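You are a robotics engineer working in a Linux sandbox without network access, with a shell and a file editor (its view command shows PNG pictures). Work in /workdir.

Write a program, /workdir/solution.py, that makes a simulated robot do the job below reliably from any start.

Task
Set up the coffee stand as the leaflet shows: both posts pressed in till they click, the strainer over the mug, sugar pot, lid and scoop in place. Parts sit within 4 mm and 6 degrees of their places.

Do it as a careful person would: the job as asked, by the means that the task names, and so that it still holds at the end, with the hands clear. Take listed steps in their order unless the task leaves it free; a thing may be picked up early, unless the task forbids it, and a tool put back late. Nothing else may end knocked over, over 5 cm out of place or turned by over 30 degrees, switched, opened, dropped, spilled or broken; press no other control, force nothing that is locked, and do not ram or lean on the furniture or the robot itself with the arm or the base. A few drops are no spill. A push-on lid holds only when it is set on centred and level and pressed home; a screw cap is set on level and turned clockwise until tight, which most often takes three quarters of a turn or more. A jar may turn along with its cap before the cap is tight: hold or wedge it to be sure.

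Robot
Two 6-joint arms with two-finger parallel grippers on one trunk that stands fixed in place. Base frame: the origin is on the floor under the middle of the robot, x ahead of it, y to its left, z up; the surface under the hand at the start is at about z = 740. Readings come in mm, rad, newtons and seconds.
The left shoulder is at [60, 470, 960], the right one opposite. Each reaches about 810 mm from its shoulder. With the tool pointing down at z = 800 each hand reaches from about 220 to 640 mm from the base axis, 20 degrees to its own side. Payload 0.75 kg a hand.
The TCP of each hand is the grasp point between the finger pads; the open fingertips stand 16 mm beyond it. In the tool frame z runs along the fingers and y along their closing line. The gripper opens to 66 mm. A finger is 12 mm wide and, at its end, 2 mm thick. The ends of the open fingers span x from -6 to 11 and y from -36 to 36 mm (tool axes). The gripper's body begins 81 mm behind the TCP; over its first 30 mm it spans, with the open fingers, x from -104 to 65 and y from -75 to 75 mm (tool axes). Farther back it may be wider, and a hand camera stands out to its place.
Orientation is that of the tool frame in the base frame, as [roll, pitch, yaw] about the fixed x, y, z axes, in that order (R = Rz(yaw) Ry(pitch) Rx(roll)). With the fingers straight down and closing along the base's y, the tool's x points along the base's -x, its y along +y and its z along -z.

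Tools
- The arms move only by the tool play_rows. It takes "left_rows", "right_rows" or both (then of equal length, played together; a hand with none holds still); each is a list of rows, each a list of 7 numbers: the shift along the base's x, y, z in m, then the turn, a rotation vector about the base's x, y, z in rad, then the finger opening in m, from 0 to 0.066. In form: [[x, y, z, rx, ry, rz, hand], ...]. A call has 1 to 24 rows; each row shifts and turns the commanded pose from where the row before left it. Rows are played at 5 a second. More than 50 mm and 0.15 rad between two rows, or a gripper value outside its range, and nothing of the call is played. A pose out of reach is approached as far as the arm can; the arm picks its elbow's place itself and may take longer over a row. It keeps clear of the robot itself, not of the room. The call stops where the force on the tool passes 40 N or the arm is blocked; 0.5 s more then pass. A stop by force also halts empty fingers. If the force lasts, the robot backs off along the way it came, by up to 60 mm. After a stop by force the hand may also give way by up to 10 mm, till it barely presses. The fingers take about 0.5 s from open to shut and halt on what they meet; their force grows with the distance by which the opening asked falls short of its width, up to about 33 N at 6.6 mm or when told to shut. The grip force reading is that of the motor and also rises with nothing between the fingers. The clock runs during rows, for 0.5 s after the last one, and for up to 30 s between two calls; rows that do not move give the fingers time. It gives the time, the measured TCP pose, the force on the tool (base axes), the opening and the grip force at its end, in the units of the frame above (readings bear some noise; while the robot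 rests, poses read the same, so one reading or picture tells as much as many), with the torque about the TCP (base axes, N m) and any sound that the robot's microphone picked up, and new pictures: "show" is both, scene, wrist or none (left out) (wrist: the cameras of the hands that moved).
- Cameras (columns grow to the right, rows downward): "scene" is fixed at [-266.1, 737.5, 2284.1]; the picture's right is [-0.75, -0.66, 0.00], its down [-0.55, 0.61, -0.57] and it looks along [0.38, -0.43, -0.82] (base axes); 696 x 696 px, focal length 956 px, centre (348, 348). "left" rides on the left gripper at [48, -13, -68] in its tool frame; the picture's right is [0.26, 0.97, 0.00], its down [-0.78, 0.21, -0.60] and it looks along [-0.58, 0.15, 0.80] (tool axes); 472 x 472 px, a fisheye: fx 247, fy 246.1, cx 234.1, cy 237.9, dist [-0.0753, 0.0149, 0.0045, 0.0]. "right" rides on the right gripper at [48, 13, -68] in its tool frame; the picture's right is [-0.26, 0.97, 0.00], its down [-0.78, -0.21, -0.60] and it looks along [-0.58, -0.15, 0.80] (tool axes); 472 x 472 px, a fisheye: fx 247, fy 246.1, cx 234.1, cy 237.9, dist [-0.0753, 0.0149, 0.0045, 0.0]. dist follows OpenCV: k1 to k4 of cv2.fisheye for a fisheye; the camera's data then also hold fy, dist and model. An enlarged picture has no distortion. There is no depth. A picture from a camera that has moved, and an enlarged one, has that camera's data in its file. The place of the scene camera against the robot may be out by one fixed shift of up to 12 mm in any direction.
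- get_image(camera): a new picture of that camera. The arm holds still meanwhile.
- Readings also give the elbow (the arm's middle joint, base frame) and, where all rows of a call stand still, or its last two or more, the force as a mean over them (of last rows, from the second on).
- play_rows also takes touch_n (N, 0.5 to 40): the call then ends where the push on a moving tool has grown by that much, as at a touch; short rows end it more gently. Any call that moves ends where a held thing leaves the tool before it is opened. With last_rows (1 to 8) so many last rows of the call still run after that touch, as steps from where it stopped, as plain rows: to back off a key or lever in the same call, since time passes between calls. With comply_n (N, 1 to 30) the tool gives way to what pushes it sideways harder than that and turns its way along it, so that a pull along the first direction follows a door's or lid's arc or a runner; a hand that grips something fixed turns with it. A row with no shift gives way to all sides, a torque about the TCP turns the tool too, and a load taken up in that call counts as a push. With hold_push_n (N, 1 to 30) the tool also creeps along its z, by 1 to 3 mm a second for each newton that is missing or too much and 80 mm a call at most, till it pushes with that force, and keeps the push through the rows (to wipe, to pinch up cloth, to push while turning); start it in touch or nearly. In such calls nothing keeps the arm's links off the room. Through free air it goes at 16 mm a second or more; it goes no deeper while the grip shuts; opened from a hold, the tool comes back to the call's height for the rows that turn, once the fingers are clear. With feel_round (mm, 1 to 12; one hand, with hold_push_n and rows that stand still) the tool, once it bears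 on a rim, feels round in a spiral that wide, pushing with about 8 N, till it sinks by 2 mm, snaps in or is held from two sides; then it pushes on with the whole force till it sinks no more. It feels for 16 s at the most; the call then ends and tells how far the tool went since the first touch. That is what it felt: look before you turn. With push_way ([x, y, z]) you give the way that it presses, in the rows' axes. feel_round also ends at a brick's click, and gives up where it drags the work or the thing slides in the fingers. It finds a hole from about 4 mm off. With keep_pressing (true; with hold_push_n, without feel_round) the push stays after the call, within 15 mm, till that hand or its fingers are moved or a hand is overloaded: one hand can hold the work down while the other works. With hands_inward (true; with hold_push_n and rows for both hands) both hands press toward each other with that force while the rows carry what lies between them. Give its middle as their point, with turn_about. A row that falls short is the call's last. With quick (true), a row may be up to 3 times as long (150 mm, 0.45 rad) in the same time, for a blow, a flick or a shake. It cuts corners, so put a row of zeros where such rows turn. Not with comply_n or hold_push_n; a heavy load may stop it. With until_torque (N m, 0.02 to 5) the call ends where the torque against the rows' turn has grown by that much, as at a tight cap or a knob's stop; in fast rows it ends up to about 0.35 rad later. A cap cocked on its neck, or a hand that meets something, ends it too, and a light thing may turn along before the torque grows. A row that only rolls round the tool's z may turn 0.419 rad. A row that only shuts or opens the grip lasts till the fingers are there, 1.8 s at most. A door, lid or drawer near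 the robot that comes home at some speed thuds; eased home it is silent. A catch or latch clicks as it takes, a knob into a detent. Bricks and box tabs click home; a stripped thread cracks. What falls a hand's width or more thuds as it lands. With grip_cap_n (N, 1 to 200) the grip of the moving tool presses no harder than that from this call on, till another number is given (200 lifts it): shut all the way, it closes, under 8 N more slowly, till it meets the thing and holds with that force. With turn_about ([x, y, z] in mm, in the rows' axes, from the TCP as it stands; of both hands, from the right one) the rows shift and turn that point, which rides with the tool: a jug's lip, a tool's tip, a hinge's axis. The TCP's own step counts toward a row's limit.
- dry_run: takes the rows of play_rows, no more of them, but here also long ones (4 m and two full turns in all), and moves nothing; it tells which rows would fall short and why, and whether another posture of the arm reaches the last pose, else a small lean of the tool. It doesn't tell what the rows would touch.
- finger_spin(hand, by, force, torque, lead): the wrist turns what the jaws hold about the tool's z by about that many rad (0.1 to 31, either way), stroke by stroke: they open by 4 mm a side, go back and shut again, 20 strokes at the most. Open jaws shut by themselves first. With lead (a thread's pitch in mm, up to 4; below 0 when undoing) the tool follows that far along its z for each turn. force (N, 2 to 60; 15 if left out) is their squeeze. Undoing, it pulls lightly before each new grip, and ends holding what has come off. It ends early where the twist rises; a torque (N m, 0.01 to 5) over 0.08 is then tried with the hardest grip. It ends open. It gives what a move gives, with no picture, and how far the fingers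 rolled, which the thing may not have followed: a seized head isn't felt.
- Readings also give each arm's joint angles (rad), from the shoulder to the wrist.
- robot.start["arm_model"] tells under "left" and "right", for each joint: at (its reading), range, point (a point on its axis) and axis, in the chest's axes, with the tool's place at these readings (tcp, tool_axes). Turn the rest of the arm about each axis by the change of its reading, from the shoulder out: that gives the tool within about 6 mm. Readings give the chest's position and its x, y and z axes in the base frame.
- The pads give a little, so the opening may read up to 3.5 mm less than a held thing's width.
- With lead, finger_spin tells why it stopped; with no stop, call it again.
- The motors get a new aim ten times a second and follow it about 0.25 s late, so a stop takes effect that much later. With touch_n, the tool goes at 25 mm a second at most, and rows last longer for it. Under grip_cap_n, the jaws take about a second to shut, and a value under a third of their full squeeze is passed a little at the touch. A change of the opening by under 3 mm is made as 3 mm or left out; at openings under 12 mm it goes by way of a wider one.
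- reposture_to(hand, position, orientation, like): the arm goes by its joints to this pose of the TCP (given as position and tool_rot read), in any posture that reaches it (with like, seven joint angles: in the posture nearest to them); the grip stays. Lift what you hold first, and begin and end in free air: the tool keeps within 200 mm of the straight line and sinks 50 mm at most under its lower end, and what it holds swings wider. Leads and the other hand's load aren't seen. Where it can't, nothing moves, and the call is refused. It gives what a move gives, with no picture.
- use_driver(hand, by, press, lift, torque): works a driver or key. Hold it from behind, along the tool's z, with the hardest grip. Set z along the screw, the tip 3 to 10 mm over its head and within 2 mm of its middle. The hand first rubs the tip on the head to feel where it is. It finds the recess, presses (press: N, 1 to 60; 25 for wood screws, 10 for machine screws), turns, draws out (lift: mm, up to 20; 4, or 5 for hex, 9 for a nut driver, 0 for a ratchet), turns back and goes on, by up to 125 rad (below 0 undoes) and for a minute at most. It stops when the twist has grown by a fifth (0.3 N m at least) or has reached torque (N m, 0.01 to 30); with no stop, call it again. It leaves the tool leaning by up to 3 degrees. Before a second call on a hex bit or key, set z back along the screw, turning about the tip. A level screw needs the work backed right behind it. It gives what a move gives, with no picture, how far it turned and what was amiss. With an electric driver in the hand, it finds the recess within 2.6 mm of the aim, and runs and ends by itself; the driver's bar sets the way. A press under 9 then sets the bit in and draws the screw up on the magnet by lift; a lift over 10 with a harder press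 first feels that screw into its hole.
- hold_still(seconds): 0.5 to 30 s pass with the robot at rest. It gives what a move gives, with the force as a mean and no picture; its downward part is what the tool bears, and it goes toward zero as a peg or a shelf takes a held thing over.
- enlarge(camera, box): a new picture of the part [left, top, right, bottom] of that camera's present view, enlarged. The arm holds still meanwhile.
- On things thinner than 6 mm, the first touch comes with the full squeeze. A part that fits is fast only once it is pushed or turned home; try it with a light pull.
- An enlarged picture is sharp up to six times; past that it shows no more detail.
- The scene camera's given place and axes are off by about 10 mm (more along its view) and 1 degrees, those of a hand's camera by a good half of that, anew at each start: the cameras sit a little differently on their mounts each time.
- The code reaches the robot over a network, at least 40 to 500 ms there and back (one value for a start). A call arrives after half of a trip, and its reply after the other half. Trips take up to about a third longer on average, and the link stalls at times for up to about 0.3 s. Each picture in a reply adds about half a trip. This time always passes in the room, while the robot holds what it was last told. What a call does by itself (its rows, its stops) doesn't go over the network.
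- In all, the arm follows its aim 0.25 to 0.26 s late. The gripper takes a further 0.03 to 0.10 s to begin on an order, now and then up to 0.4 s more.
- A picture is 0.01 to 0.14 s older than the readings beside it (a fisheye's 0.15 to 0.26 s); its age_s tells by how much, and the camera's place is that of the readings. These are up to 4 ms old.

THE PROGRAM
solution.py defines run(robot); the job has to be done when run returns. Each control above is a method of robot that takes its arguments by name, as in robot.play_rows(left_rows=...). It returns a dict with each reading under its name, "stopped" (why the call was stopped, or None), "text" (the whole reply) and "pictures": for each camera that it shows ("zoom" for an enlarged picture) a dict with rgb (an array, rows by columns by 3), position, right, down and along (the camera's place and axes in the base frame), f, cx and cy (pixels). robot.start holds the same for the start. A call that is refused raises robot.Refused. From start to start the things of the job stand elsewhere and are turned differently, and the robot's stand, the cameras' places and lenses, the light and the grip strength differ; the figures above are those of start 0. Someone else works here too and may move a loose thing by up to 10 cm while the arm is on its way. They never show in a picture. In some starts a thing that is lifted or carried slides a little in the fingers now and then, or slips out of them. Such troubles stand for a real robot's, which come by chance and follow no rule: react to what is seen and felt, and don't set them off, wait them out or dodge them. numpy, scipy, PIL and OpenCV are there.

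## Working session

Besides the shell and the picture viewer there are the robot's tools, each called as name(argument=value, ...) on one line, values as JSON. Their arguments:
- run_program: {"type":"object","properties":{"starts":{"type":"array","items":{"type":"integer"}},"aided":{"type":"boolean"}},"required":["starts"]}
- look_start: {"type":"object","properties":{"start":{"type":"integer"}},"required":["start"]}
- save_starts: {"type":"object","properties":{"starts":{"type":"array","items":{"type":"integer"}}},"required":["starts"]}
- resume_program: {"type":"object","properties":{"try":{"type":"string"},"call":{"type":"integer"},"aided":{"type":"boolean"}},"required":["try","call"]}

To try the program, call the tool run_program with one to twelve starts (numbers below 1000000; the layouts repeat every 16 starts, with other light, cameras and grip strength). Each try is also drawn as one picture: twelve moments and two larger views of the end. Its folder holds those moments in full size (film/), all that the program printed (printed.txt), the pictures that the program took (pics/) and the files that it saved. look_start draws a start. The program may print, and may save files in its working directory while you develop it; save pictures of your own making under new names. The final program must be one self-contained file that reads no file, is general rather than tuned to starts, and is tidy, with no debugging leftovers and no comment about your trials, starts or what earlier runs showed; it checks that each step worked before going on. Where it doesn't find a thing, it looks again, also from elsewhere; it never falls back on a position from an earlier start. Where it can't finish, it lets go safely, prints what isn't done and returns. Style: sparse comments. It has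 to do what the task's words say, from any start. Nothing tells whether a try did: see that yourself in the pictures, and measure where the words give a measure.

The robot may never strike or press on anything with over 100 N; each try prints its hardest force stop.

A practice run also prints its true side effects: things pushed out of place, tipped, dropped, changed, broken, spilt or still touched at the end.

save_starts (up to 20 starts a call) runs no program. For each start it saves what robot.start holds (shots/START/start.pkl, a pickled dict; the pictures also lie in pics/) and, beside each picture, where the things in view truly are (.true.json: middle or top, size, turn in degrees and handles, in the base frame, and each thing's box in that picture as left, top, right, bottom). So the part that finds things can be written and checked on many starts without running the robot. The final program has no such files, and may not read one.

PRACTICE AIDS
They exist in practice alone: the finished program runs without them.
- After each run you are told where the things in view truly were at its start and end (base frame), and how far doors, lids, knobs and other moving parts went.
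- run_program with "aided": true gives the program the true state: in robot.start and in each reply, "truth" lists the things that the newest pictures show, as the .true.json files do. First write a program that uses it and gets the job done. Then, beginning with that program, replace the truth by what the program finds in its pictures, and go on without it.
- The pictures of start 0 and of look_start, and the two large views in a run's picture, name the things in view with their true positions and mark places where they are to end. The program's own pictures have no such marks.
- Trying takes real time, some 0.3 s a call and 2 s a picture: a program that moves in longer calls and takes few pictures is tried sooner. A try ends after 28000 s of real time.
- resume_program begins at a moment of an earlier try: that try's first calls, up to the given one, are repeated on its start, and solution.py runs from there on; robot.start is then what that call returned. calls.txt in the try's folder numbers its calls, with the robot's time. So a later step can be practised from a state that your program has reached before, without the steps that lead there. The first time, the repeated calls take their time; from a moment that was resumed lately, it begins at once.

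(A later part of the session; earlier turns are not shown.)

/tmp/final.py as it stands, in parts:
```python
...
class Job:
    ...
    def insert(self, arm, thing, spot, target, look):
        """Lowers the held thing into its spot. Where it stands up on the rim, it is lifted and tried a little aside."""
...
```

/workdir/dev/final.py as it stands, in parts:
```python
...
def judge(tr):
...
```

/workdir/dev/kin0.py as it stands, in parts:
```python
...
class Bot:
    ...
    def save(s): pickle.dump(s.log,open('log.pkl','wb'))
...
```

run_program(starts=[200,201,202,203,204,205,206,207,208,209,210,211])

```text
start 200: the program ran to its end; ended at 899 s after 411 calls; force stops 0; side effects: none; picture: runs/025_start200/film.png
truly, at the start (base frame, mm): stand base middle [438.0, -39.0, 752.0], turned 162.0 degrees; coffee scoop middle [635.0, 30.0, 746.0], turned 137.0 degrees; enamel mug middle [608.0, -385.0, 768.0], turned 22.0 degrees; sugar pot middle [633.0, -120.0, 763.0], turned -55.0 degrees; sugar pot lid middle [412.0, -354.0, 753.0], turned 107.0 degrees; ring yoke middle [437.0, 240.0, 757.0], turned -130.0 degrees; flannel strainer middle [540.0, -248.0, 796.0], turned -30.0 degrees; turned post middle [666.0, 338.0, 827.0], turned -107.0 degrees; turned post middle [648.0, 280.0, 827.0], turned -107.0 degrees; yoke rest middle [465.0, 250.0, 746.0], turned -90.0 degrees; strainer beaker middle [552.0, -228.0, 780.0], turned -100.0 degrees
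truly, at the end (base frame, mm): stand base middle [438.0, -39.0, 752.0], turned 162.0 degrees; coffee scoop middle [346.0, -47.0, 800.0], turned 162.0 degrees; enamel mug middle [475.0, -40.0, 786.0], turned 162.0 degrees; sugar pot middle [368.0, 3.0, 781.0], turned -90.0 degrees; sugar pot lid middle [369.0, 2.0, 811.0], turned -67.0 degrees; ring yoke middle [472.0, -50.0, 900.0], turned 162.0 degrees; flannel strainer middle [480.0, -26.0, 883.0], turned 161.0 degrees; turned post middle [416.0, -32.0, 829.0], turned -40.0 degrees; turned post middle [526.0, -68.0, 829.0], turned -91.0 degrees

start 201: the program ran to its end; ended at 646 s after 346 calls; force stops 0; side effects: none; picture: runs/025_start201/film.png
truly, at the start (base frame, mm): stand base middle [488.0, -18.0, 752.0], turned -13.0 degrees; coffee scoop middle [484.0, 97.0, 746.0], turned 79.0 degrees; enamel mug middle [421.0, -295.0, 768.0], turned 114.0 degrees; sugar pot middle [625.0, -423.0, 763.0], turned -148.0 degrees; sugar pot lid middle [276.0, -313.0, 753.0], turned 18.0 degrees; ring yoke middle [336.0, 290.0, 746.0], turned 82.0 degrees; flannel strainer middle [576.0, -278.0, 796.0], turned 19.0 degrees; turned post middle [562.0, 321.0, 827.0], turned -82.0 degrees; turned post middle [570.0, 262.0, 827.0], turned -82.0 degrees; yoke rest middle [465.0, 200.0, 746.0], turned -90.0 degrees; peg block middle [570.0, 262.0, 751.0], turned -82.0 degrees; strainer beaker middle [569.0, -255.0, 780.0], turned -51.0 degrees
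truly, at the end (base frame, mm): stand base middle [487.0, -19.0, 752.0], turned -13.0 degrees; coffee scoop middle [578.0, -2.0, 800.0], turned -13.0 degrees; enamel mug middle [451.0, -21.0, 786.0], turned -12.0 degrees; sugar pot middle [561.0, -54.0, 781.0], turned -74.0 degrees; sugar pot lid middle [560.0, -54.0, 811.0], turned 163.0 degrees; ring yoke middle [453.0, -11.0, 900.0], turned -13.0 degrees; flannel strainer middle [447.0, -34.0, 883.0], turned -12.0 degrees; turned post middle [510.0, -24.0, 829.0], turned -22.0 degrees; turned post middle [396.0, 2.0, 829.0], turned -101.0 degrees

start 202: the program ran to its end; ended at 584 s after 342 calls; force stops 0; side effects: none; picture: runs/025_start202/film.png
truly, at the start (base frame, mm): stand base middle [564.0, 191.0, 752.0], turned 33.0 degrees; coffee scoop middle [462.0, 450.0, 746.0], turned -10.0 degrees; enamel mug middle [348.0, 171.0, 768.0], turned -124.0 degrees; sugar pot middle [325.0, 2.0, 763.0], turned 47.0 degrees; sugar pot lid middle [562.0, -242.0, 753.0], turned 97.0 degrees; ring yoke middle [296.0, 326.0, 754.0], turned 160.0 degrees; flannel strainer middle [532.0, -7.0, 796.0], turned 7.0 degrees; turned post middle [607.0, 496.0, 827.0], turned -96.0 degrees; turned post middle [601.0, 437.0, 827.0], turned -96.0 degrees; strainer beaker middle [529.0, 17.0, 780.0], turned -63.0 degrees; yoke rest middle [361.0, 346.0, 746.0], turned -91.0 degrees; peg block middle [601.0, 437.0, 751.0], turned -96.0 degrees
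truly, at the end (base frame, mm): stand base middle [564.0, 191.0, 752.0], turned 33.0 degrees; coffee scoop middle [616.0, 267.0, 800.0], turned 33.0 degrees; enamel mug middle [540.0, 164.0, 786.0], turned 32.0 degrees; sugar pot middle [642.0, 219.0, 781.0], turned 141.0 degrees; sugar pot lid middle [642.0, 219.0, 811.0], turned -47.0 degrees; ring yoke middle [534.0, 173.0, 900.0], turned 33.0 degrees; flannel strainer middle [547.0, 153.0, 883.0], turned 33.0 degrees; turned post middle [486.0, 141.0, 829.0], turned -128.0 degrees; turned post middle [584.0, 204.0, 829.0], turned -118.0 degrees; yoke rest middle [361.0, 346.0, 746.0], turned -91.0 degrees

start 203: the program ran to its end; ended at 848 s after 402 calls; force stops 0; side effects: none; picture: runs/025_start203/film.png
truly, at the start (base frame, mm): stand base middle [473.0, 197.0, 752.0], turned 175.0 degrees; coffee scoop middle [502.0, -41.0, 746.0], turned -144.0 degrees; enamel mug middle [326.0, 7.0, 768.0], turned 13.0 degrees; sugar pot middle [613.0, -191.0, 763.0], turned -88.0 degrees; sugar pot lid middle [651.0, -355.0, 753.0], turned -42.0 degrees; ring yoke middle [369.0, 406.0, 746.0], turned 61.0 degrees; flannel strainer middle [530.0, -160.0, 796.0], turned 0.0 degrees; turned post middle [571.0, 435.0, 827.0], turned -69.0 degrees; turned post middle [593.0, 379.0, 827.0], turned -69.0 degrees; strainer beaker middle [530.0, -136.0, 780.0], turned -70.0 degrees; yoke rest middle [465.0, 350.0, 746.0], turned -90.0 degrees
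truly, at the end (base frame, mm): stand base middle [475.0, 196.0, 752.0], turned 175.0 degrees; coffee scoop middle [388.0, 166.0, 800.0], turned 176.0 degrees; enamel mug middle [511.0, 202.0, 786.0], turned 175.0 degrees; sugar pot middle [397.0, 221.0, 781.0], turned 43.0 degrees; sugar pot lid middle [396.0, 221.0, 811.0], turned 167.0 degrees; ring yoke middle [510.0, 193.0, 900.0], turned 175.0 degrees; flannel strainer middle [512.0, 217.0, 883.0], turned 176.0 degrees; turned post middle [568.0, 188.0, 829.0], turned -73.0 degrees; turned post middle [452.0, 198.0, 829.0], turned 166.0 degrees; yoke rest middle [465.0, 350.0, 746.0], turned -90.0 degrees

start 204: the program ran to its end; ended at 942 s after 423 calls; force stops 0; side effects: none; picture: runs/025_start204/film.png
truly, at the start (base frame, mm): stand base middle [447.0, -73.0, 752.0], turned 151.0 degrees; coffee scoop middle [688.0, 222.0, 746.0], turned -146.0 degrees; enamel mug middle [467.0, -308.0, 768.0], turned 137.0 degrees; sugar pot middle [558.0, -481.0, 763.0], turned -17.0 degrees; sugar pot lid middle [351.0, -360.0, 753.0], turned -46.0 degrees; ring yoke middle [319.0, 152.0, 746.0], turned 11.0 degrees; flannel strainer middle [591.0, -279.0, 796.0], turned 5.0 degrees; turned post middle [576.0, 217.0, 827.0], turned -97.0 degrees; yoke rest middle [465.0, 200.0, 746.0], turned -90.0 degrees; strainer beaker middle [589.0, -256.0, 780.0], turned -65.0 degrees; peg block middle [576.0, 217.0, 751.0], turned -97.0 degrees
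truly, at the end (base frame, mm): stand base middle [437.0, -104.0, 752.0], turned 133.0 degrees; coffee scoop middle [353.0, -67.0, 800.0], turned 133.0 degrees; enamel mug middle [469.0, -123.0, 786.0], turned 134.0 degrees; sugar pot middle [396.0, -33.0, 781.0], turned -131.0 degrees; sugar pot lid middle [397.0, -33.0, 811.0], turned -155.0 degrees; ring yoke middle [460.0, -130.0, 900.0], turned -47.0 degrees; flannel strainer middle [479.0, -112.0, 883.0], turned 134.0 degrees; turned post middle [421.0, -87.0, 829.0], turned -172.0 degrees; turned post middle [501.0, -172.0, 829.0], turned -86.0 degrees

start 205: the program ran to its end; ended at 1219 s after 500 calls; force stops 0; side effects: none; picture: runs/025_start205/film.png
truly, at the start (base frame, mm): stand base middle [591.0, 184.0, 752.0], turned -92.0 degrees; coffee scoop middle [726.0, 435.0, 746.0], turned -172.0 degrees; enamel mug middle [405.0, -96.0, 768.0], turned -145.0 degrees; sugar pot middle [558.0, -189.0, 763.0], turned 157.0 degrees; sugar pot lid middle [571.0, -269.0, 753.0], turned -77.0 degrees; ring yoke middle [309.0, 121.0, 746.0], turned 103.0 degrees; flannel strainer middle [522.0, -63.0, 796.0], turned 3.0 degrees; turned post middle [567.0, 481.0, 827.0], turned -83.0 degrees; turned post middle [574.0, 421.0, 827.0], turned -83.0 degrees; strainer beaker middle [521.0, -39.0, 780.0], turned -67.0 degrees; yoke rest middle [465.0, 400.0, 746.0], turned -90.0 degrees; peg block middle [574.0, 421.0, 751.0], turned -83.0 degrees
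truly, at the end (base frame, mm): stand base middle [590.0, 185.0, 752.0], turned -92.0 degrees; coffee scoop middle [623.0, 99.0, 800.0], turned -92.0 degrees; enamel mug middle [581.0, 219.0, 786.0], turned -93.0 degrees; sugar pot middle [571.0, 105.0, 781.0], turned -149.0 degrees; sugar pot lid middle [570.0, 105.0, 811.0], turned 155.0 degrees; ring yoke middle [592.0, 219.0, 900.0], turned -92.0 degrees; flannel strainer middle [569.0, 220.0, 883.0], turned -92.0 degrees; turned post middle [589.0, 162.0, 829.0], turned -132.0 degrees; turned post middle [593.0, 278.0, 829.0], turned -92.0 degrees; yoke rest middle [465.0, 400.0, 746.0], turned -90.0 degrees

start 206: the program ran to its end; ended at 661 s after 367 calls; force stops 0; side effects: none; picture: runs/025_start206/film.png
truly, at the start (base frame, mm): stand base middle [449.0, 149.0, 752.0], turned -12.0 degrees; coffee scoop middle [664.0, 436.0, 746.0], turned 171.0 degrees; enamel mug middle [631.0, 136.0, 768.0], turned -16.0 degrees; sugar pot middle [327.0, -13.0, 763.0], turned 118.0 degrees; sugar pot lid middle [424.0, -164.0, 753.0], turned -61.0 degrees; ring yoke middle [306.0, 388.0, 746.0], turned -136.0 degrees; flannel strainer middle [528.0, -33.0, 796.0], turned -56.0 degrees; turned post middle [609.0, 421.0, 827.0], turned -76.0 degrees; turned post middle [623.0, 362.0, 827.0], turned -76.0 degrees; strainer beaker middle [548.0, -20.0, 780.0], turned -126.0 degrees
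truly, at the end (base frame, mm): stand base middle [449.0, 149.0, 752.0], turned -12.0 degrees; coffee scoop middle [539.0, 167.0, 800.0], turned -12.0 degrees; enamel mug middle [413.0, 146.0, 786.0], turned -12.0 degrees; sugar pot middle [524.0, 115.0, 781.0], turned 143.0 degrees; sugar pot lid middle [525.0, 115.0, 811.0], turned -89.0 degrees; ring yoke middle [415.0, 157.0, 900.0], turned -12.0 degrees; flannel strainer middle [409.0, 133.0, 883.0], turned -12.0 degrees; turned post middle [471.0, 145.0, 829.0], turned -122.0 degrees; turned post middle [358.0, 169.0, 829.0], turned -112.0 degrees; yoke rest middle [465.0, 400.0, 746.0], turned -90.0 degrees

start 207: the program ran to its end; ended at 828 s after 381 calls; force stops 0; side effects: none; picture: runs/025_start207/film.png
truly, at the start (base frame, mm): stand base middle [410.0, 34.0, 752.0], turned -167.0 degrees; coffee scoop middle [395.0, 166.0, 746.0], turned -99.0 degrees; enamel mug middle [326.0, -414.0, 768.0], turned 159.0 degrees; sugar pot middle [338.0, -256.0, 763.0], turned 142.0 degrees; sugar pot lid middle [420.0, -252.0, 753.0], turned -179.0 degrees; ring yoke middle [610.0, 65.0, 746.0], turned 103.0 degrees; flannel strainer middle [597.0, -245.0, 796.0], turned -49.0 degrees; turned post middle [639.0, 356.0, 827.0], turned -85.0 degrees; turned post middle [644.0, 296.0, 827.0], turned -85.0 degrees; yoke rest middle [465.0, 250.0, 746.0], turned -90.0 degrees; strainer beaker middle [615.0, -229.0, 780.0], turned -119.0 degrees; peg block middle [644.0, 296.0, 751.0], turned -85.0 degrees
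truly, at the end (base frame, mm): stand base middle [410.0, 34.0, 752.0], turned -167.0 degrees; coffee scoop middle [336.0, -20.0, 800.0], turned -167.0 degrees; enamel mug middle [441.0, 52.0, 786.0], turned -167.0 degrees; sugar pot middle [329.0, 34.0, 781.0], turned -69.0 degrees; sugar pot lid middle [330.0, 34.0, 811.0], turned -21.0 degrees; ring yoke middle [444.0, 42.0, 900.0], turned -167.0 degrees; flannel strainer middle [439.0, 66.0, 883.0], turned -165.0 degrees; turned post middle [500.0, 55.0, 829.0], turned -117.0 degrees; turned post middle [387.0, 29.0, 829.0], turned -114.0 degrees

start 208: the program ran to its end; ended at 616 s after 324 calls; force stops 0; side effects: none; picture: runs/025_start208/film.png
truly, at the start (base frame, mm): stand base middle [321.0, 48.0, 752.0], turned -58.0 degrees; coffee scoop middle [595.0, 57.0, 746.0], turned 5.0 degrees; enamel mug middle [508.0, 19.0, 768.0], turned -47.0 degrees; sugar pot middle [690.0, -341.0, 763.0], turned -139.0 degrees; sugar pot lid middle [369.0, -293.0, 753.0], turned -88.0 degrees; ring yoke middle [376.0, 293.0, 754.0], turned -108.0 degrees; flannel strainer middle [518.0, -257.0, 796.0], turned -43.0 degrees; turned post middle [620.0, 359.0, 827.0], turned -100.0 degrees; turned post middle [610.0, 300.0, 827.0], turned -100.0 degrees; yoke rest middle [402.0, 258.0, 746.0], turned -66.0 degrees; strainer beaker middle [534.0, -239.0, 780.0], turned -113.0 degrees; peg block middle [610.0, 300.0, 751.0], turned -100.0 degrees
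truly, at the end (base frame, mm): stand base middle [319.0, 51.0, 752.0], turned -59.0 degrees; coffee scoop middle [394.0, -4.0, 800.0], turned -59.0 degrees; enamel mug middle [292.0, 75.0, 786.0], turned -59.0 degrees; sugar pot middle [346.0, -26.0, 781.0], turned -18.0 degrees; sugar pot lid middle [346.0, -26.0, 811.0], turned 164.0 degrees; ring yoke middle [301.0, 81.0, 900.0], turned -59.0 degrees; flannel strainer middle [279.0, 67.0, 883.0], turned -59.0 degrees; turned post middle [331.0, 31.0, 829.0], turned -135.0 degrees; turned post middle [271.0, 130.0, 829.0], turned -148.0 degrees

start 209: the program ran to its end; ended at 592 s after 317 calls; force stops 0; side effects: none; picture: runs/025_start209/film.png
truly, at the start (base frame, mm): stand base middle [398.0, 32.0, 752.0], turned -6.0 degrees; coffee scoop middle [662.0, 350.0, 746.0], turned 35.0 degrees; enamel mug middle [428.0, -101.0, 768.0], turned -122.0 degrees; sugar pot middle [479.0, -387.0, 763.0], turned 140.0 degrees; sugar pot lid middle [624.0, 67.0, 753.0], turned -119.0 degrees; ring yoke middle [315.0, 281.0, 746.0], turned 144.0 degrees; flannel strainer middle [566.0, -243.0, 796.0], turned -23.0 degrees; turned post middle [547.0, 436.0, 827.0], turned -87.0 degrees; turned post middle [550.0, 376.0, 827.0], turned -87.0 degrees; strainer beaker middle [576.0, -221.0, 780.0], turned -93.0 degrees; yoke rest middle [465.0, 300.0, 746.0], turned -90.0 degrees; peg block middle [550.0, 376.0, 751.0], turned -87.0 degrees
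truly, at the end (base frame, mm): stand base middle [398.0, 32.0, 752.0], turned -6.0 degrees; coffee scoop middle [486.0, 59.0, 800.0], turned -5.0 degrees; enamel mug middle [363.0, 25.0, 786.0], turned -6.0 degrees; sugar pot middle [475.0, 5.0, 781.0], turned 68.0 degrees; sugar pot lid middle [475.0, 6.0, 811.0], turned -167.0 degrees; ring yoke middle [364.0, 35.0, 900.0], turned -6.0 degrees; flannel strainer middle [362.0, 11.0, 883.0], turned -6.0 degrees; turned post middle [421.0, 30.0, 829.0], turned -127.0 degrees; turned post middle [306.0, 42.0, 829.0], turned -126.0 degrees

start 210: the program ran to its end; ended at 800 s after 365 calls; force stops 0; side effects: none; picture: runs/025_start210/film.png
truly, at the start (base frame, mm): stand base middle [437.0, 61.0, 752.0], turned -129.0 degrees; coffee scoop middle [633.0, 115.0, 746.0], turned 163.0 degrees; enamel mug middle [316.0, -125.0, 768.0], turned -176.0 degrees; sugar pot middle [522.0, -422.0, 763.0], turned -21.0 degrees; sugar pot lid middle [402.0, -279.0, 753.0], turned 9.0 degrees; ring yoke middle [403.0, 276.0, 754.0], turned 163.0 degrees; flannel strainer middle [520.0, -166.0, 796.0], turned -54.0 degrees; turned post middle [627.0, 341.0, 827.0], turned -91.0 degrees; turned post middle [626.0, 281.0, 827.0], turned -91.0 degrees; strainer beaker middle [539.0, -152.0, 780.0], turned -124.0 degrees; yoke rest middle [465.0, 300.0, 746.0], turned -90.0 degrees; peg block middle [626.0, 281.0, 751.0], turned -91.0 degrees
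truly, at the end (base frame, mm): stand base middle [437.0, 61.0, 752.0], turned -129.0 degrees; coffee scoop middle [411.0, -27.0, 800.0], turned -129.0 degrees; enamel mug middle [451.0, 96.0, 786.0], turned -129.0 degrees; sugar pot middle [371.0, 11.0, 781.0], turned 156.0 degrees; sugar pot lid middle [371.0, 11.0, 811.0], turned -179.0 degrees; ring yoke middle [459.0, 88.0, 900.0], turned -129.0 degrees; flannel strainer middle [441.0, 103.0, 883.0], turned -130.0 degrees; turned post middle [422.0, 44.0, 829.0], turned -120.0 degrees; turned post middle [496.0, 133.0, 829.0], turned -110.0 degrees

start 211: the program ran to its end; ended at 762 s after 399 calls; force stops 0; side effects: none; picture: runs/025_start211/film.png
truly, at the start (base frame, mm): stand base middle [425.0, 26.0, 752.0], turned -152.0 degrees; coffee scoop middle [667.0, 259.0, 746.0], turned 172.0 degrees; enamel mug middle [383.0, -183.0, 768.0], turned -49.0 degrees; sugar pot middle [452.0, -297.0, 763.0], turned 39.0 degrees; sugar pot lid middle [701.0, -218.0, 753.0], turned -15.0 degrees; ring yoke middle [409.0, 256.0, 753.0], turned -69.0 degrees; flannel strainer middle [571.0, -234.0, 796.0], turned -5.0 degrees; turned post middle [586.0, 371.0, 827.0], turned -107.0 degrees; turned post middle [569.0, 314.0, 827.0], turned -107.0 degrees; strainer beaker middle [574.0, -210.0, 780.0], turned -75.0 degrees
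truly, at the end (base frame, mm): stand base middle [425.0, 26.0, 752.0], turned -152.0 degrees; coffee scoop middle [366.0, -45.0, 800.0], turned -153.0 degrees; enamel mug middle [450.0, 51.0, 786.0], turned -152.0 degrees; sugar pot middle [346.0, 6.0, 781.0], turned -17.0 degrees; sugar pot lid middle [346.0, 6.0, 811.0], turned 96.0 degrees; ring yoke middle [455.0, 42.0, 900.0], turned -152.0 degrees; flannel strainer middle [443.0, 64.0, 883.0], turned -153.0 degrees; turned post middle [404.0, 16.0, 829.0], turned -166.0 degrees; turned post middle [507.0, 70.0, 829.0], turned -122.0 degrees
```

```bash
cd /workdir; ls; ls runs | tail -15; cat dev/final.py; ls runs/025_start204
```

```text
dev
dev_old
pics
runs
shots
solution.py
src
src_old
src_v10
src_v2
src_v3
src_v4
src_v5
src_v6
src_v7
src_v8
src_v9
start0
024_start154
024_start157
024_start99
025_start200
025_start201
025_start202
025_start203
025_start204
025_start205
025_start206
025_start207
025_start208
025_start209
025_start210
025_start211
import sys,glob,pickle,os,re,math,numpy as np
N={'stand base':'base','coffee scoop':'scoop','enamel mug':'mug','sugar pot':'pot','sugar pot lid':'lid','ring yoke':'yoke','flannel strainer':'strainer','turned post':'post'}
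NOM=dict(mug=(-35,0,786,(0,-10),360),pot=(80,-18,781,(0,0),0),lid=(80,-18,811,(0,0),0),scoop=(85,36,800,(0,0),360),yoke=(-35,0,900,(0,0),180),strainer=(-35,0,883,(0,-24),360))
def R(a): a=math.radians(a); return np.array([[math.cos(a),-math.sin(a)],[math.sin(a),math.cos(a)]])
def judge(tr):
    b=tr['base'][0]; o=[]; ok=True
    for n in ('mug','pot','lid','scoop','post','yoke','strainer'):
        if n not in tr: o.append(n+' ?'); ok=False; continue
        for c,yaw in tr[n]:
            if n=='post':
                p=R(-b[1])@(np.array(c[:2])-b[0][:2]); e=min((p-(x,0) for x in(-93,23)),key=np.linalg.norm); dz=c[2]-829; dy=0
            else:
                x,y,z,off,f=NOM[n]; e=R(-b[1])@(np.array(c[:2])-R(yaw)@off-b[0][:2])-(x,y); dz=c[2]-z; dy=(yaw-b[1]+f/2)%f-f/2 if f else 0
            bad=np.linalg.norm(e)>4 or abs(dz)>(0.6 if n=='post' else 2) or abs(dy)>6; ok&=not bad
            o.append(f'{n[:5]} {np.linalg.norm(e):.1f}'+(f'[{e[0]:.1f} {e[1]:.1f}]' if n=='strainer' else '')+(f'z{dz:+.0f}' if dz else '')+(f'@{dy:+.0f}' if abs(dy)>1 else '')+'!!'*bool(bad))
    return ('OK  ' if ok else 'BAD ')+' '.join(o)
if __name__=='__main__':
  for pat in sys.argv[1:]:
    for r in sorted(glob.glob(f'/workdir/runs/{pat}*')):
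        if not os.path.exists(r+'/dbg.pkl'): continue
        tr={}
        for n,k,rep,p in pickle.load(open(r+'/dbg.pkl','rb'))['replies']:
            new={}
            for t in rep.get('truth') or []:
                if t['name'] in N: new.setdefault(N[t['name']],[]).append((t['centre'],t['yaw']))
            if len(new.get('post',[0,0]))<2: del new['post']
            tr.update(new)
        if 'base' in tr: print(r.split('/')[-1],judge(tr))
calls.txt
film
film.png
pics
printed.txt
solution.py
```

```bash
cd /workdir; for d in runs/025_start*; do echo "== $d"; grep -ciE "snap|click" $d/calls.txt; grep -iE "left the tool|thud|slip|crack|drop" $d/calls.txt | cut -c1-220; cat $d/printed.txt | head -20; done
```

```text
== runs/025_start200
0
== runs/025_start201
0
== runs/025_start202
0
== runs/025_start203
0
== runs/025_start204
0
== runs/025_start205
0
== runs/025_start206
0
== runs/025_start207
0
== runs/025_start208
0
== runs/025_start209
0
== runs/025_start210
0
== runs/025_start211
0
```

```bash
cd /workdir; head -30 runs/025_start204/calls.txt | cut -c1-260; wc runs/025_start204/*.txt; ls runs/025_start204/film; ls runs/025_start204/pics | wc -l; cat > /tmp/m025.py <<'E'
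import sys; sys.path.insert(0,'/workdir/dev')
from final import judge
S='''200: b438,-39,162; sc346,-47,162; m475,-40,162; p368,3; l369,2; y472,-50,162; st480,-26,161; 416,-32; 526,-68
201: b487,-19,-13; sc578,-2,-13; m451,-21,-12; p561,-54; l560,-54; y453,-11,-13; st447,-34,-12; 510,-24; 396,2
202: b564,191,33; sc616,267,33; m540,164,32; p642,219; l642,219; y534,173,33; st547,153,33; 486,141; 584,204
203: b475,196,175; sc388,166,176; m511,202,175; p397,221; l396,221; y510,193,175; st512,217,176; 568,188; 452,198
204: b437,-104,133; sc353,-67,133; m469,-123,134; p396,-33; l397,-33; y460,-130,-47; st479,-112,134; 421,-87; 501,-172
205: b590,185,-92; sc623,99,-92; m581,219,-93; p571,105; l570,105; y592,219,-92; st569,220,-92; 589,162; 593,278
206: b449,149,-12; sc539,167,-12; m413,146,-12; p524,115; l525,115; y415,157,-12; st409,133,-12; 471,145; 358,169
207: b410,34,-167; sc336,-20,-167; m441,52,-167; p329,34; l330,34; y444,42,-167; st439,66,-165; 500,55; 387,29
208: b319,51,-59; sc394,-4,-59; m292,75,-59; p346,-26; l346,-26; y301,81,-59; st279,67,-59; 331,31; 271,130
209: b398,32,-6; sc486,59,-5; m363,25,-6; p475,5; l475,6; y364,35,-6; st362,11,-6; 421,30; 306,42
210: b437,61,-129; sc411,-27,-129; m451,96,-129; p371,11; l371,11; y459,88,-129; st441,103,-130; 422,44; 496,133
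211: b425,26,-152; sc366,-45,-153; m450,51,-152; p346,6; l346,6; y455,42,-152; st443,64,-153; 404,16; 507,70'''
import re
for l in S.split('\n'):
    s,r=l.split(': '); v=[[int(x) for x in re.findall(r'-?\d+',p)] for p in r.split('; ')]
    tr={}
    for n,z,q in zip(['base','scoop','mug','pot','lid','yoke','strainer','post','post'],[0,800,786,781,811,900,883,829,829],v):
        tr.setdefault(n,[]).append(((q[0],q[1],z),q[2] if len(q)>2 else 0))
    print(s,judge(tr))
E
python3 /tmp/m025.py
```

```text
1 2.2 s reposture_to
2 3.3 s play_rows
3 4.8 s reposture_to
4 7.7 s play_rows
5 8.2 s enlarge
6 8.8 s enlarge
7 12.4 s play_rows
8 12.8 s enlarge
9 13.6 s enlarge
10 17.4 s play_rows
11 17.8 s enlarge
12 21.2 s play_rows
13 21.5 s enlarge
14 25.7 s play_rows
15 29.3 s play_rows
16 29.7 s enlarge
17 30.3 s enlarge
18 33.9 s play_rows
19 34.3 s enlarge
20 34.9 s enlarge
21 38.7 s play_rows
22 39.1 s enlarge
23 42.4 s play_rows
24 42.8 s enlarge
25 46.9 s play_rows
26 71.6 s play_rows
27 72.0 s enlarge
28 72.6 s enlarge
29 75.8 s play_rows
30 76.2 s enlarge
 423 1692 8865 runs/025_start204/calls.txt
   0    0    0 runs/025_start204/printed.txt
 423 1692 8865 total
00_0s.png
01_29s.png
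02_94s.png
03_120s.png
04_156s.png
05_204s.png
06_313s.png
07_390s.png
08_485s.png
09_602s.png
10_827s.png
11_942s.png
326
200 OK  mug 0.7 pot 0.5 lid 1.7 scoop 0.0 post 0.2 post 0.5 yoke 0.7 strai 1.4[-0.5 -1.3]
201 OK  mug 0.2 pot 0.5 lid 1.0 scoop 1.0 post 0.6 post 0.4 yoke 0.2 strai 1.1[-1.0 0.4]
202 OK  mug 0.5 pot 1.2 lid 1.2 scoop 0.6 post 0.7 post 0.9 yoke 1.2 strai 1.4[0.0 1.4]
203 OK  mug 0.9 pot 0.2 lid 0.9 scoop 1.7 post 0.4 post 0.1 yoke 0.1 strai 0.5[-0.4 -0.1]
204 OK  mug 1.0 pot 0.5 lid 1.4 scoop 0.7 post 0.4 post 0.6 yoke 1.0 strai 1.3[0.1 -1.3]
205 OK  mug 1.5 pot 1.9 lid 1.0 scoop 0.2 post 0.2 post 0.3 yoke 1.3 strai 1.9[0.8 1.8]
206 OK  mug 0.6 pot 0.5 lid 1.5 scoop 0.8 post 0.9 post 0.7 yoke 0.8 strai 0.8[-0.8 0.0]
207 OK  mug 0.9 pot 1.1 lid 2.1 scoop 0.7 post 0.6 post 0.6 yoke 0.2 strai 1.5[-1.3 -0.7]@+2
208 OK  mug 0.9 pot 1.5 lid 1.5 scoop 0.8 post 0.3 post 0.7 yoke 0.0 strai 2.2[0.7 -2.0]
209 OK  mug 1.1 pot 1.0 lid 0.7 scoop 0.3 post 0.4 post 0.6 yoke 1.0 strai 1.5[1.4 -0.6]
210 OK  mug 1.5 pot 1.9 lid 1.9 scoop 0.9 post 1.0 post 0.5 yoke 0.2 strai 0.7[0.3 0.7]
211 OK  mug 1.2 pot 1.7 lid 1.7 scoop 1.1 post 1.1 post 0.4 yoke 1.0 strai 2.0[1.7 -1.1]
```

View /workdir/runs/025_start204/film.png

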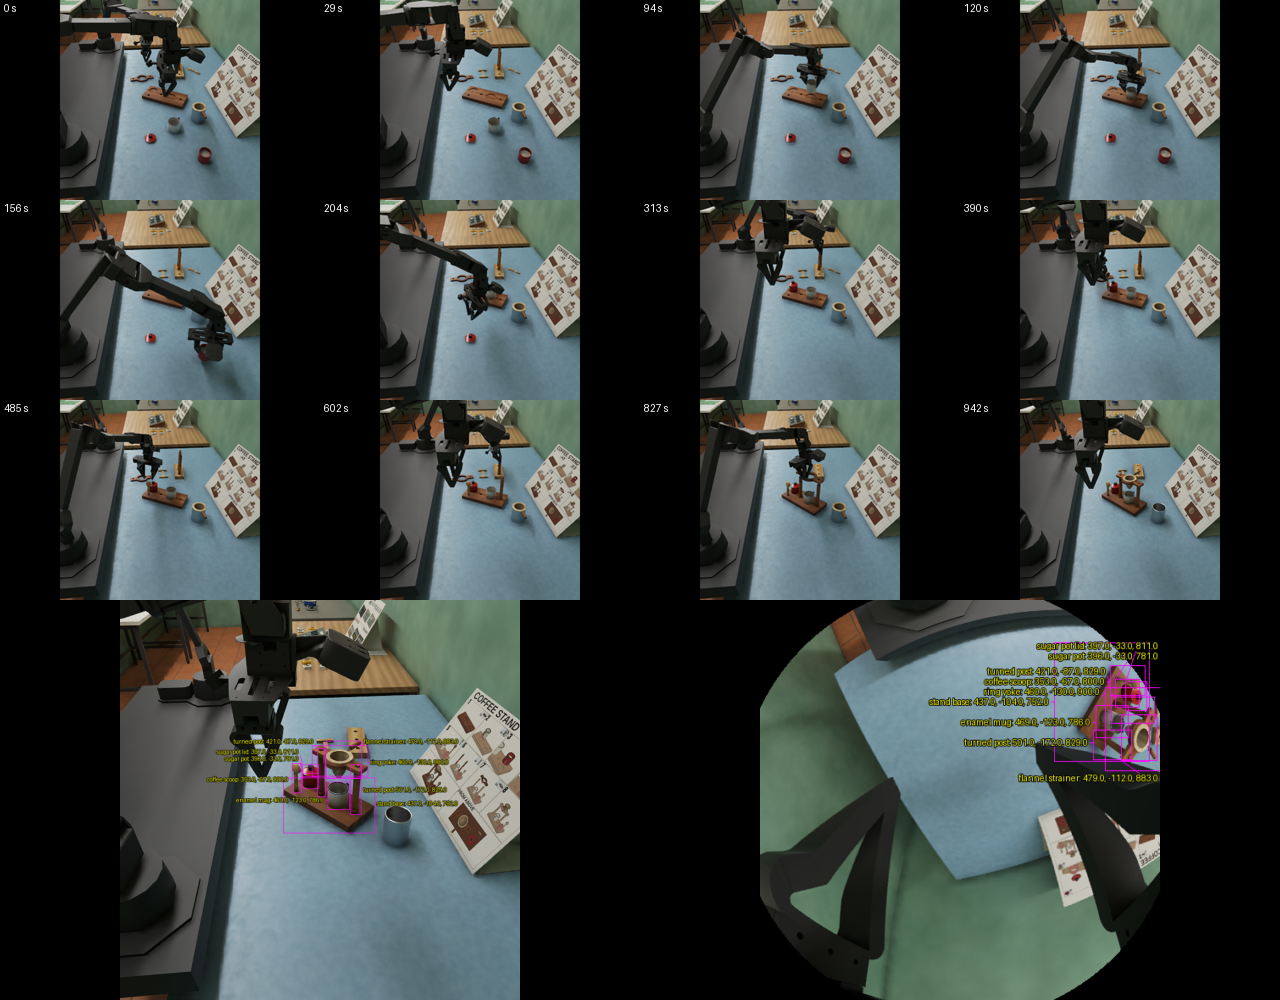

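```bash
cd /workdir; awk '$2>595 && $2<830' runs/025_start204/calls.txt | awk '{printf "%s:%s:%s ",$1,$2,substr($4,1,4)}'; echo; ls runs/025_start204/pics | tr '\n' ' ' | cut -c1-6000
```

```text
267:595.1:play 268:597.0:play 269:601.6:play 270:602.0:enla 271:604.4:play 272:606.3:play 273:608.5:play 274:610.5:play 275:612.6:play 276:615.3:play 277:615.7:enla 278:620.6:play 279:621.0:enla 280:622.0:enla 281:623.2:enla 282:626.4:play 283:626.8:enla 284:629.7:play 285:631.6:play 286:632.1:enla 287:634.7:play 288:637.2:play 289:639.5:play 290:641.7:play 291:643.0:play 292:643.3:enla 293:646.0:play 294:649.9:play 295:650.4:enla 296:656.9:play 297:657.3:enla 298:658.0:enla 299:661.3:play 300:661.7:enla 301:663.0:enla 302:670.3:play 303:672.8:play 304:673.3:enla 305:673.9:enla 306:676.9:play 307:677.3:enla 308:680.4:play 309:680.8:enla 310:683.0:play 311:685.2:play 312:687.3:play 313:690.0:play 314:690.4:enla 315:698.3:play 316:704.0:play 317:705.5:play 318:705.9:enla 319:708.8:enla 320:714.5:play 321:714.8:enla 322:721.2:play 323:721.6:enla 324:730.6:play 325:733.1:play 326:734.2:repo 327:738.6:play 328:739.1:enla 329:744.9:play 330:746.1:repo 331:751.9:play 332:753.0:play 333:753.4:enla 334:754.0:enla 335:759.2:play 336:761.3:play 337:763.4:play 338:765.7:play 339:768.6:play 340:769.0:enla 341:773.8:play 342:774.9:repo 343:780.7:play 344:781.2:enla 345:782.1:enla 346:785.2:play 347:785.6:enla 348:787.8:play 349:791.2:play 350:791.6:enla 351:794.1:play 352:796.2:play 353:798.7:play 354:799.1:enla 355:805.8:play 356:806.2:enla 357:807.3:enla 358:810.9:play 359:811.3:enla 360:815.3:play 361:815.7:enla 362:818.2:play 363:818.6:enla 364:821.4:play 365:821.7:enla 366:824.3:play 367:826.3:play 368:826.7:enla 369:829.8:play 
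000_left.json 000_left.png 000_right.json 000_right.png 000_scene.json 000_scene.png 006_zoom.json 006_zoom.png 007_zoom.json 007_zoom.png 009_zoom.json 009_zoom.png 011_zoom.json 011_zoom.png 013_zoom.json 013_zoom.png 016_zoom.json 016_zoom.png 020_zoom.json 020_zoom.png 021_zoom.json 021_zoom.png 023_zoom.json 023_zoom.png 025_zoom.json 025_zoom.png 027_zoom.json 027_zoom.png 030_zoom.json 030_zoom.png 034_zoom.json 034_zoom.png 035_zoom.json 035_zoom.png 037_zoom.json 037_zoom.png 040_zoom.json 040_zoom.png 045_zoom.json 045_zoom.png 048_zoom.json 048_zoom.png 049_zoom.json 049_zoom.png 050_zoom.json 050_zoom.png 053_zoom.json 053_zoom.png 057_zoom.json 057_zoom.png 063_zoom.json 063_zoom.png 067_zoom.json 067_zoom.png 071_zoom.json 071_zoom.png 072_zoom.json 072_zoom.png 074_zoom.json 074_zoom.png 078_zoom.json 078_zoom.png 087_zoom.json 087_zoom.png 092_zoom.json 092_zoom.png 093_zoom.json 093_zoom.png 094_zoom.json 094_zoom.png 097_zoom.json 097_zoom.png 100_zoom.json 100_zoom.png 105_zoom.json 105_zoom.png 108_zoom.json 108_zoom.png 112_zoom.json 112_zoom.png 113_zoom.json 113_zoom.png 115_zoom.json 115_zoom.png 120_zoom.json 120_zoom.png 124_zoom.json 124_zoom.png 127_zoom.json 127_zoom.png 128_zoom.json 128_zoom.png 129_zoom.json 129_zoom.png 131_zoom.json 131_zoom.png 134_zoom.json 134_zoom.png 138_zoom.json 138_zoom.png 140_zoom.json 140_zoom.png 143_zoom.json 143_zoom.png 148_zoom.json 148_zoom.png 149_zoom.json 149_zoom.png 151_zoom.json 151_zoom.png 153_zoom.json 153_zoom.png 160_zoom.json 160_zoom.png 162_zoom.json 162_zoom.png 163_zoom.json 163_zoom.png 164_zoom.json 164_zoom.png 167_zoom.json 167_zoom.png 170_zoom.json 170_zoom.png 176_zoom.json 176_zoom.png 179_zoom.json 179_zoom.png 183_zoom.json 183_zoom.png 184_zoom.json 184_zoom.png 186_zoom.json 186_zoom.png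 189_zoom.json 189_zoom.png 195_zoom.json 195_zoom.png 199_zoom.json 199_zoom.png 200_zoom.json 200_zoom.png 201_zoom.json 201_zoom.png 203_zoom.json 203_zoom.png 206_zoom.json 206_zoom.png 211_zoom.json 211_zoom.png 215_zoom.json 215_zoom.png 220_zoom.json 220_zoom.png 221_zoom.json 221_zoom.png 224_zoom.json 224_zoom.png 227_zoom.json 227_zoom.png 232_zoom.json 232_zoom.png 236_zoom.json 236_zoom.png 237_zoom.json 237_zoom.png 238_zoom.json 238_zoom.png 240_zoom.json 240_zoom.png 243_zoom.json 243_zoom.png 247_zoom.json 247_zoom.png 251_zoom.json 251_zoom.png 255_zoom.json 255_zoom.png 256_zoom.json 256_zoom.png 258_zoom.json 258_zoom.png 263_zoom.json 263_zoom.png 271_zoom.json 271_zoom.png 274_zoom.json 274_zoom.png 275_zoom.json 275_zoom.png 277_zoom.json 277_zoom.png 279_zoom.json 279_zoom.png 282_zoom.json 282_zoom.png 286_zoom.json 286_zoom.png 287_zoom.json 287_zoom.png 290_zoom.json 290_zoom.png 296_zoom.json 296_zoom.png 299_zoom.json 299_zoom.png 302_zoom.json 302_zoom.png 303_zoom.json 303_zoom.png 305_zoom.json 305_zoom.png 310_zoom.json 310_zoom.png 317_zoom.json 317_zoom.png 319_zoom.json 319_zoom.png 320_zoom.json 320_zoom.png 321_zoom.json 321_zoom.png 323_zoom.json 323_zoom.png 326_zoom.json 326_zoom.png 333_zoom.json 333_zoom.png 336_zoom.json 336_zoom.png 338_zoom.json 338_zoom.png 339_zoom.json 339_zoom.png 341_zoom.json 341_zoom.png 342_zoom.json 342_zoom.png 346_zoom.json 346_zoom.png 347_zoom.json 347_zoom.png 349_zoom.json 349_zoom.png 351_zoom.json 351_zoom.png 356_zoom.json 356_zoom.png 360_zoom.json 360_zoom.png 362_zoom.json 362_zoom.png 364_zoom.json 364_zoom.png 366_zoom.json 366_zoom.png 371_zoom.json 371_zoom.png 377_zoom.json 377_zoom.png 378_zoom.json 378_zoom.png 384_zoom.json 384_zoom.png 388_zoom.json 388_zoom.png 389_zoom.json 389_zoom.png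 392_zoom.json 392_zoom.png 395_zoom.json 395_zoom.png 399_zoom.json 399_zoom.png 401_zoom.json 401_zoom.png 402_zoom.json 402_zoom.png 404_zoom.json 404_zoom.png 406_zoom.json 406_zoom.png 408_zoom.json 408_zoom.png 410_zoom.json 410_zoom.png 413_zoom.json 413_zoom.png 418_zoom.json 418_zoom.png 421_zoom.json 421_zoom.png 423_zoom.json 423_zoom.png 424_zoom.json 424_zoom.png 426_zoom.json 426_zoom.png 429_zoom.json 429_zoom.png 434_zoom.json 434_zoom.png 438_zoom.json 438_zoom.png 439_zoom.json 439_zoom.png 441_zoom.json 441_zoom.png 442_zoom.json 442_zoom.png 444_zoom.json 444_zoom.png 447_zoom.json 447_zoom.png 451_zoom.json 451_zoom.png 455_zoom.json 455_zoom.png 457_zoom.json 457_zoom.png 460_zoom.json 460_zoom.png 465_zoom.json 465_zoom.png 469_zoom.json 469_zoom.png 
```

```bash
cd /workdir; cat > /tmp/sheet.py <<'E'
import sys,glob,json,re
from PIL import Image,ImageDraw
r,t0,t1,out=sys.argv[1],float(sys.argv[2]),float(sys.argv[3]),sys.argv[4]
calls=[l.split() for l in open(f'runs/{r}/calls.txt')]
en=[(int(c[0]),float(c[1])) for c in calls if c[3]=='enlarge']
ps=sorted(glob.glob(f'runs/{r}/pics/*_zoom.png'),key=lambda p:int(p.split('/')[-1].split('_')[0]))
print(len(en),len(ps))
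sel=[(e,p) for e,p in zip(en,ps) if t0<=e[1]<=t1]
W=int(sys.argv[5]) if len(sys.argv)>5 else 240; n=1440//W
im=Image.new('RGB',(n*W,((len(sel)+n-1)//n)*W))
for i,(e,p) in enumerate(sel):
    q=Image.open(p).convert('RGB'); q.thumbnail((W,W)); im.paste(q,(i%n*W,i//n*W)); ImageDraw.Draw(im).text((i%n*W+3,i//n*W+3),f'{e[0]} {e[1]}s '+p.split('/')[-1][:3],fill=(255,255,0))
im.save(out)
E
python3 /tmp/sheet.py 025_start204 595 830 /tmp/s204.png; cat runs/025_start204/pics/346_zoom.json
```

```text
160 160
{"position": [316.4, 180.5, 946.7], "right": [-0.4269, 0.8983, 0.1044], "down": [0.8995, 0.4099, 0.1514], "along": [0.0932, 0.1585, -0.9829], "f": 243.9, "cx": 233.5, "cy": 372.0, "age_s": 0.223}
```

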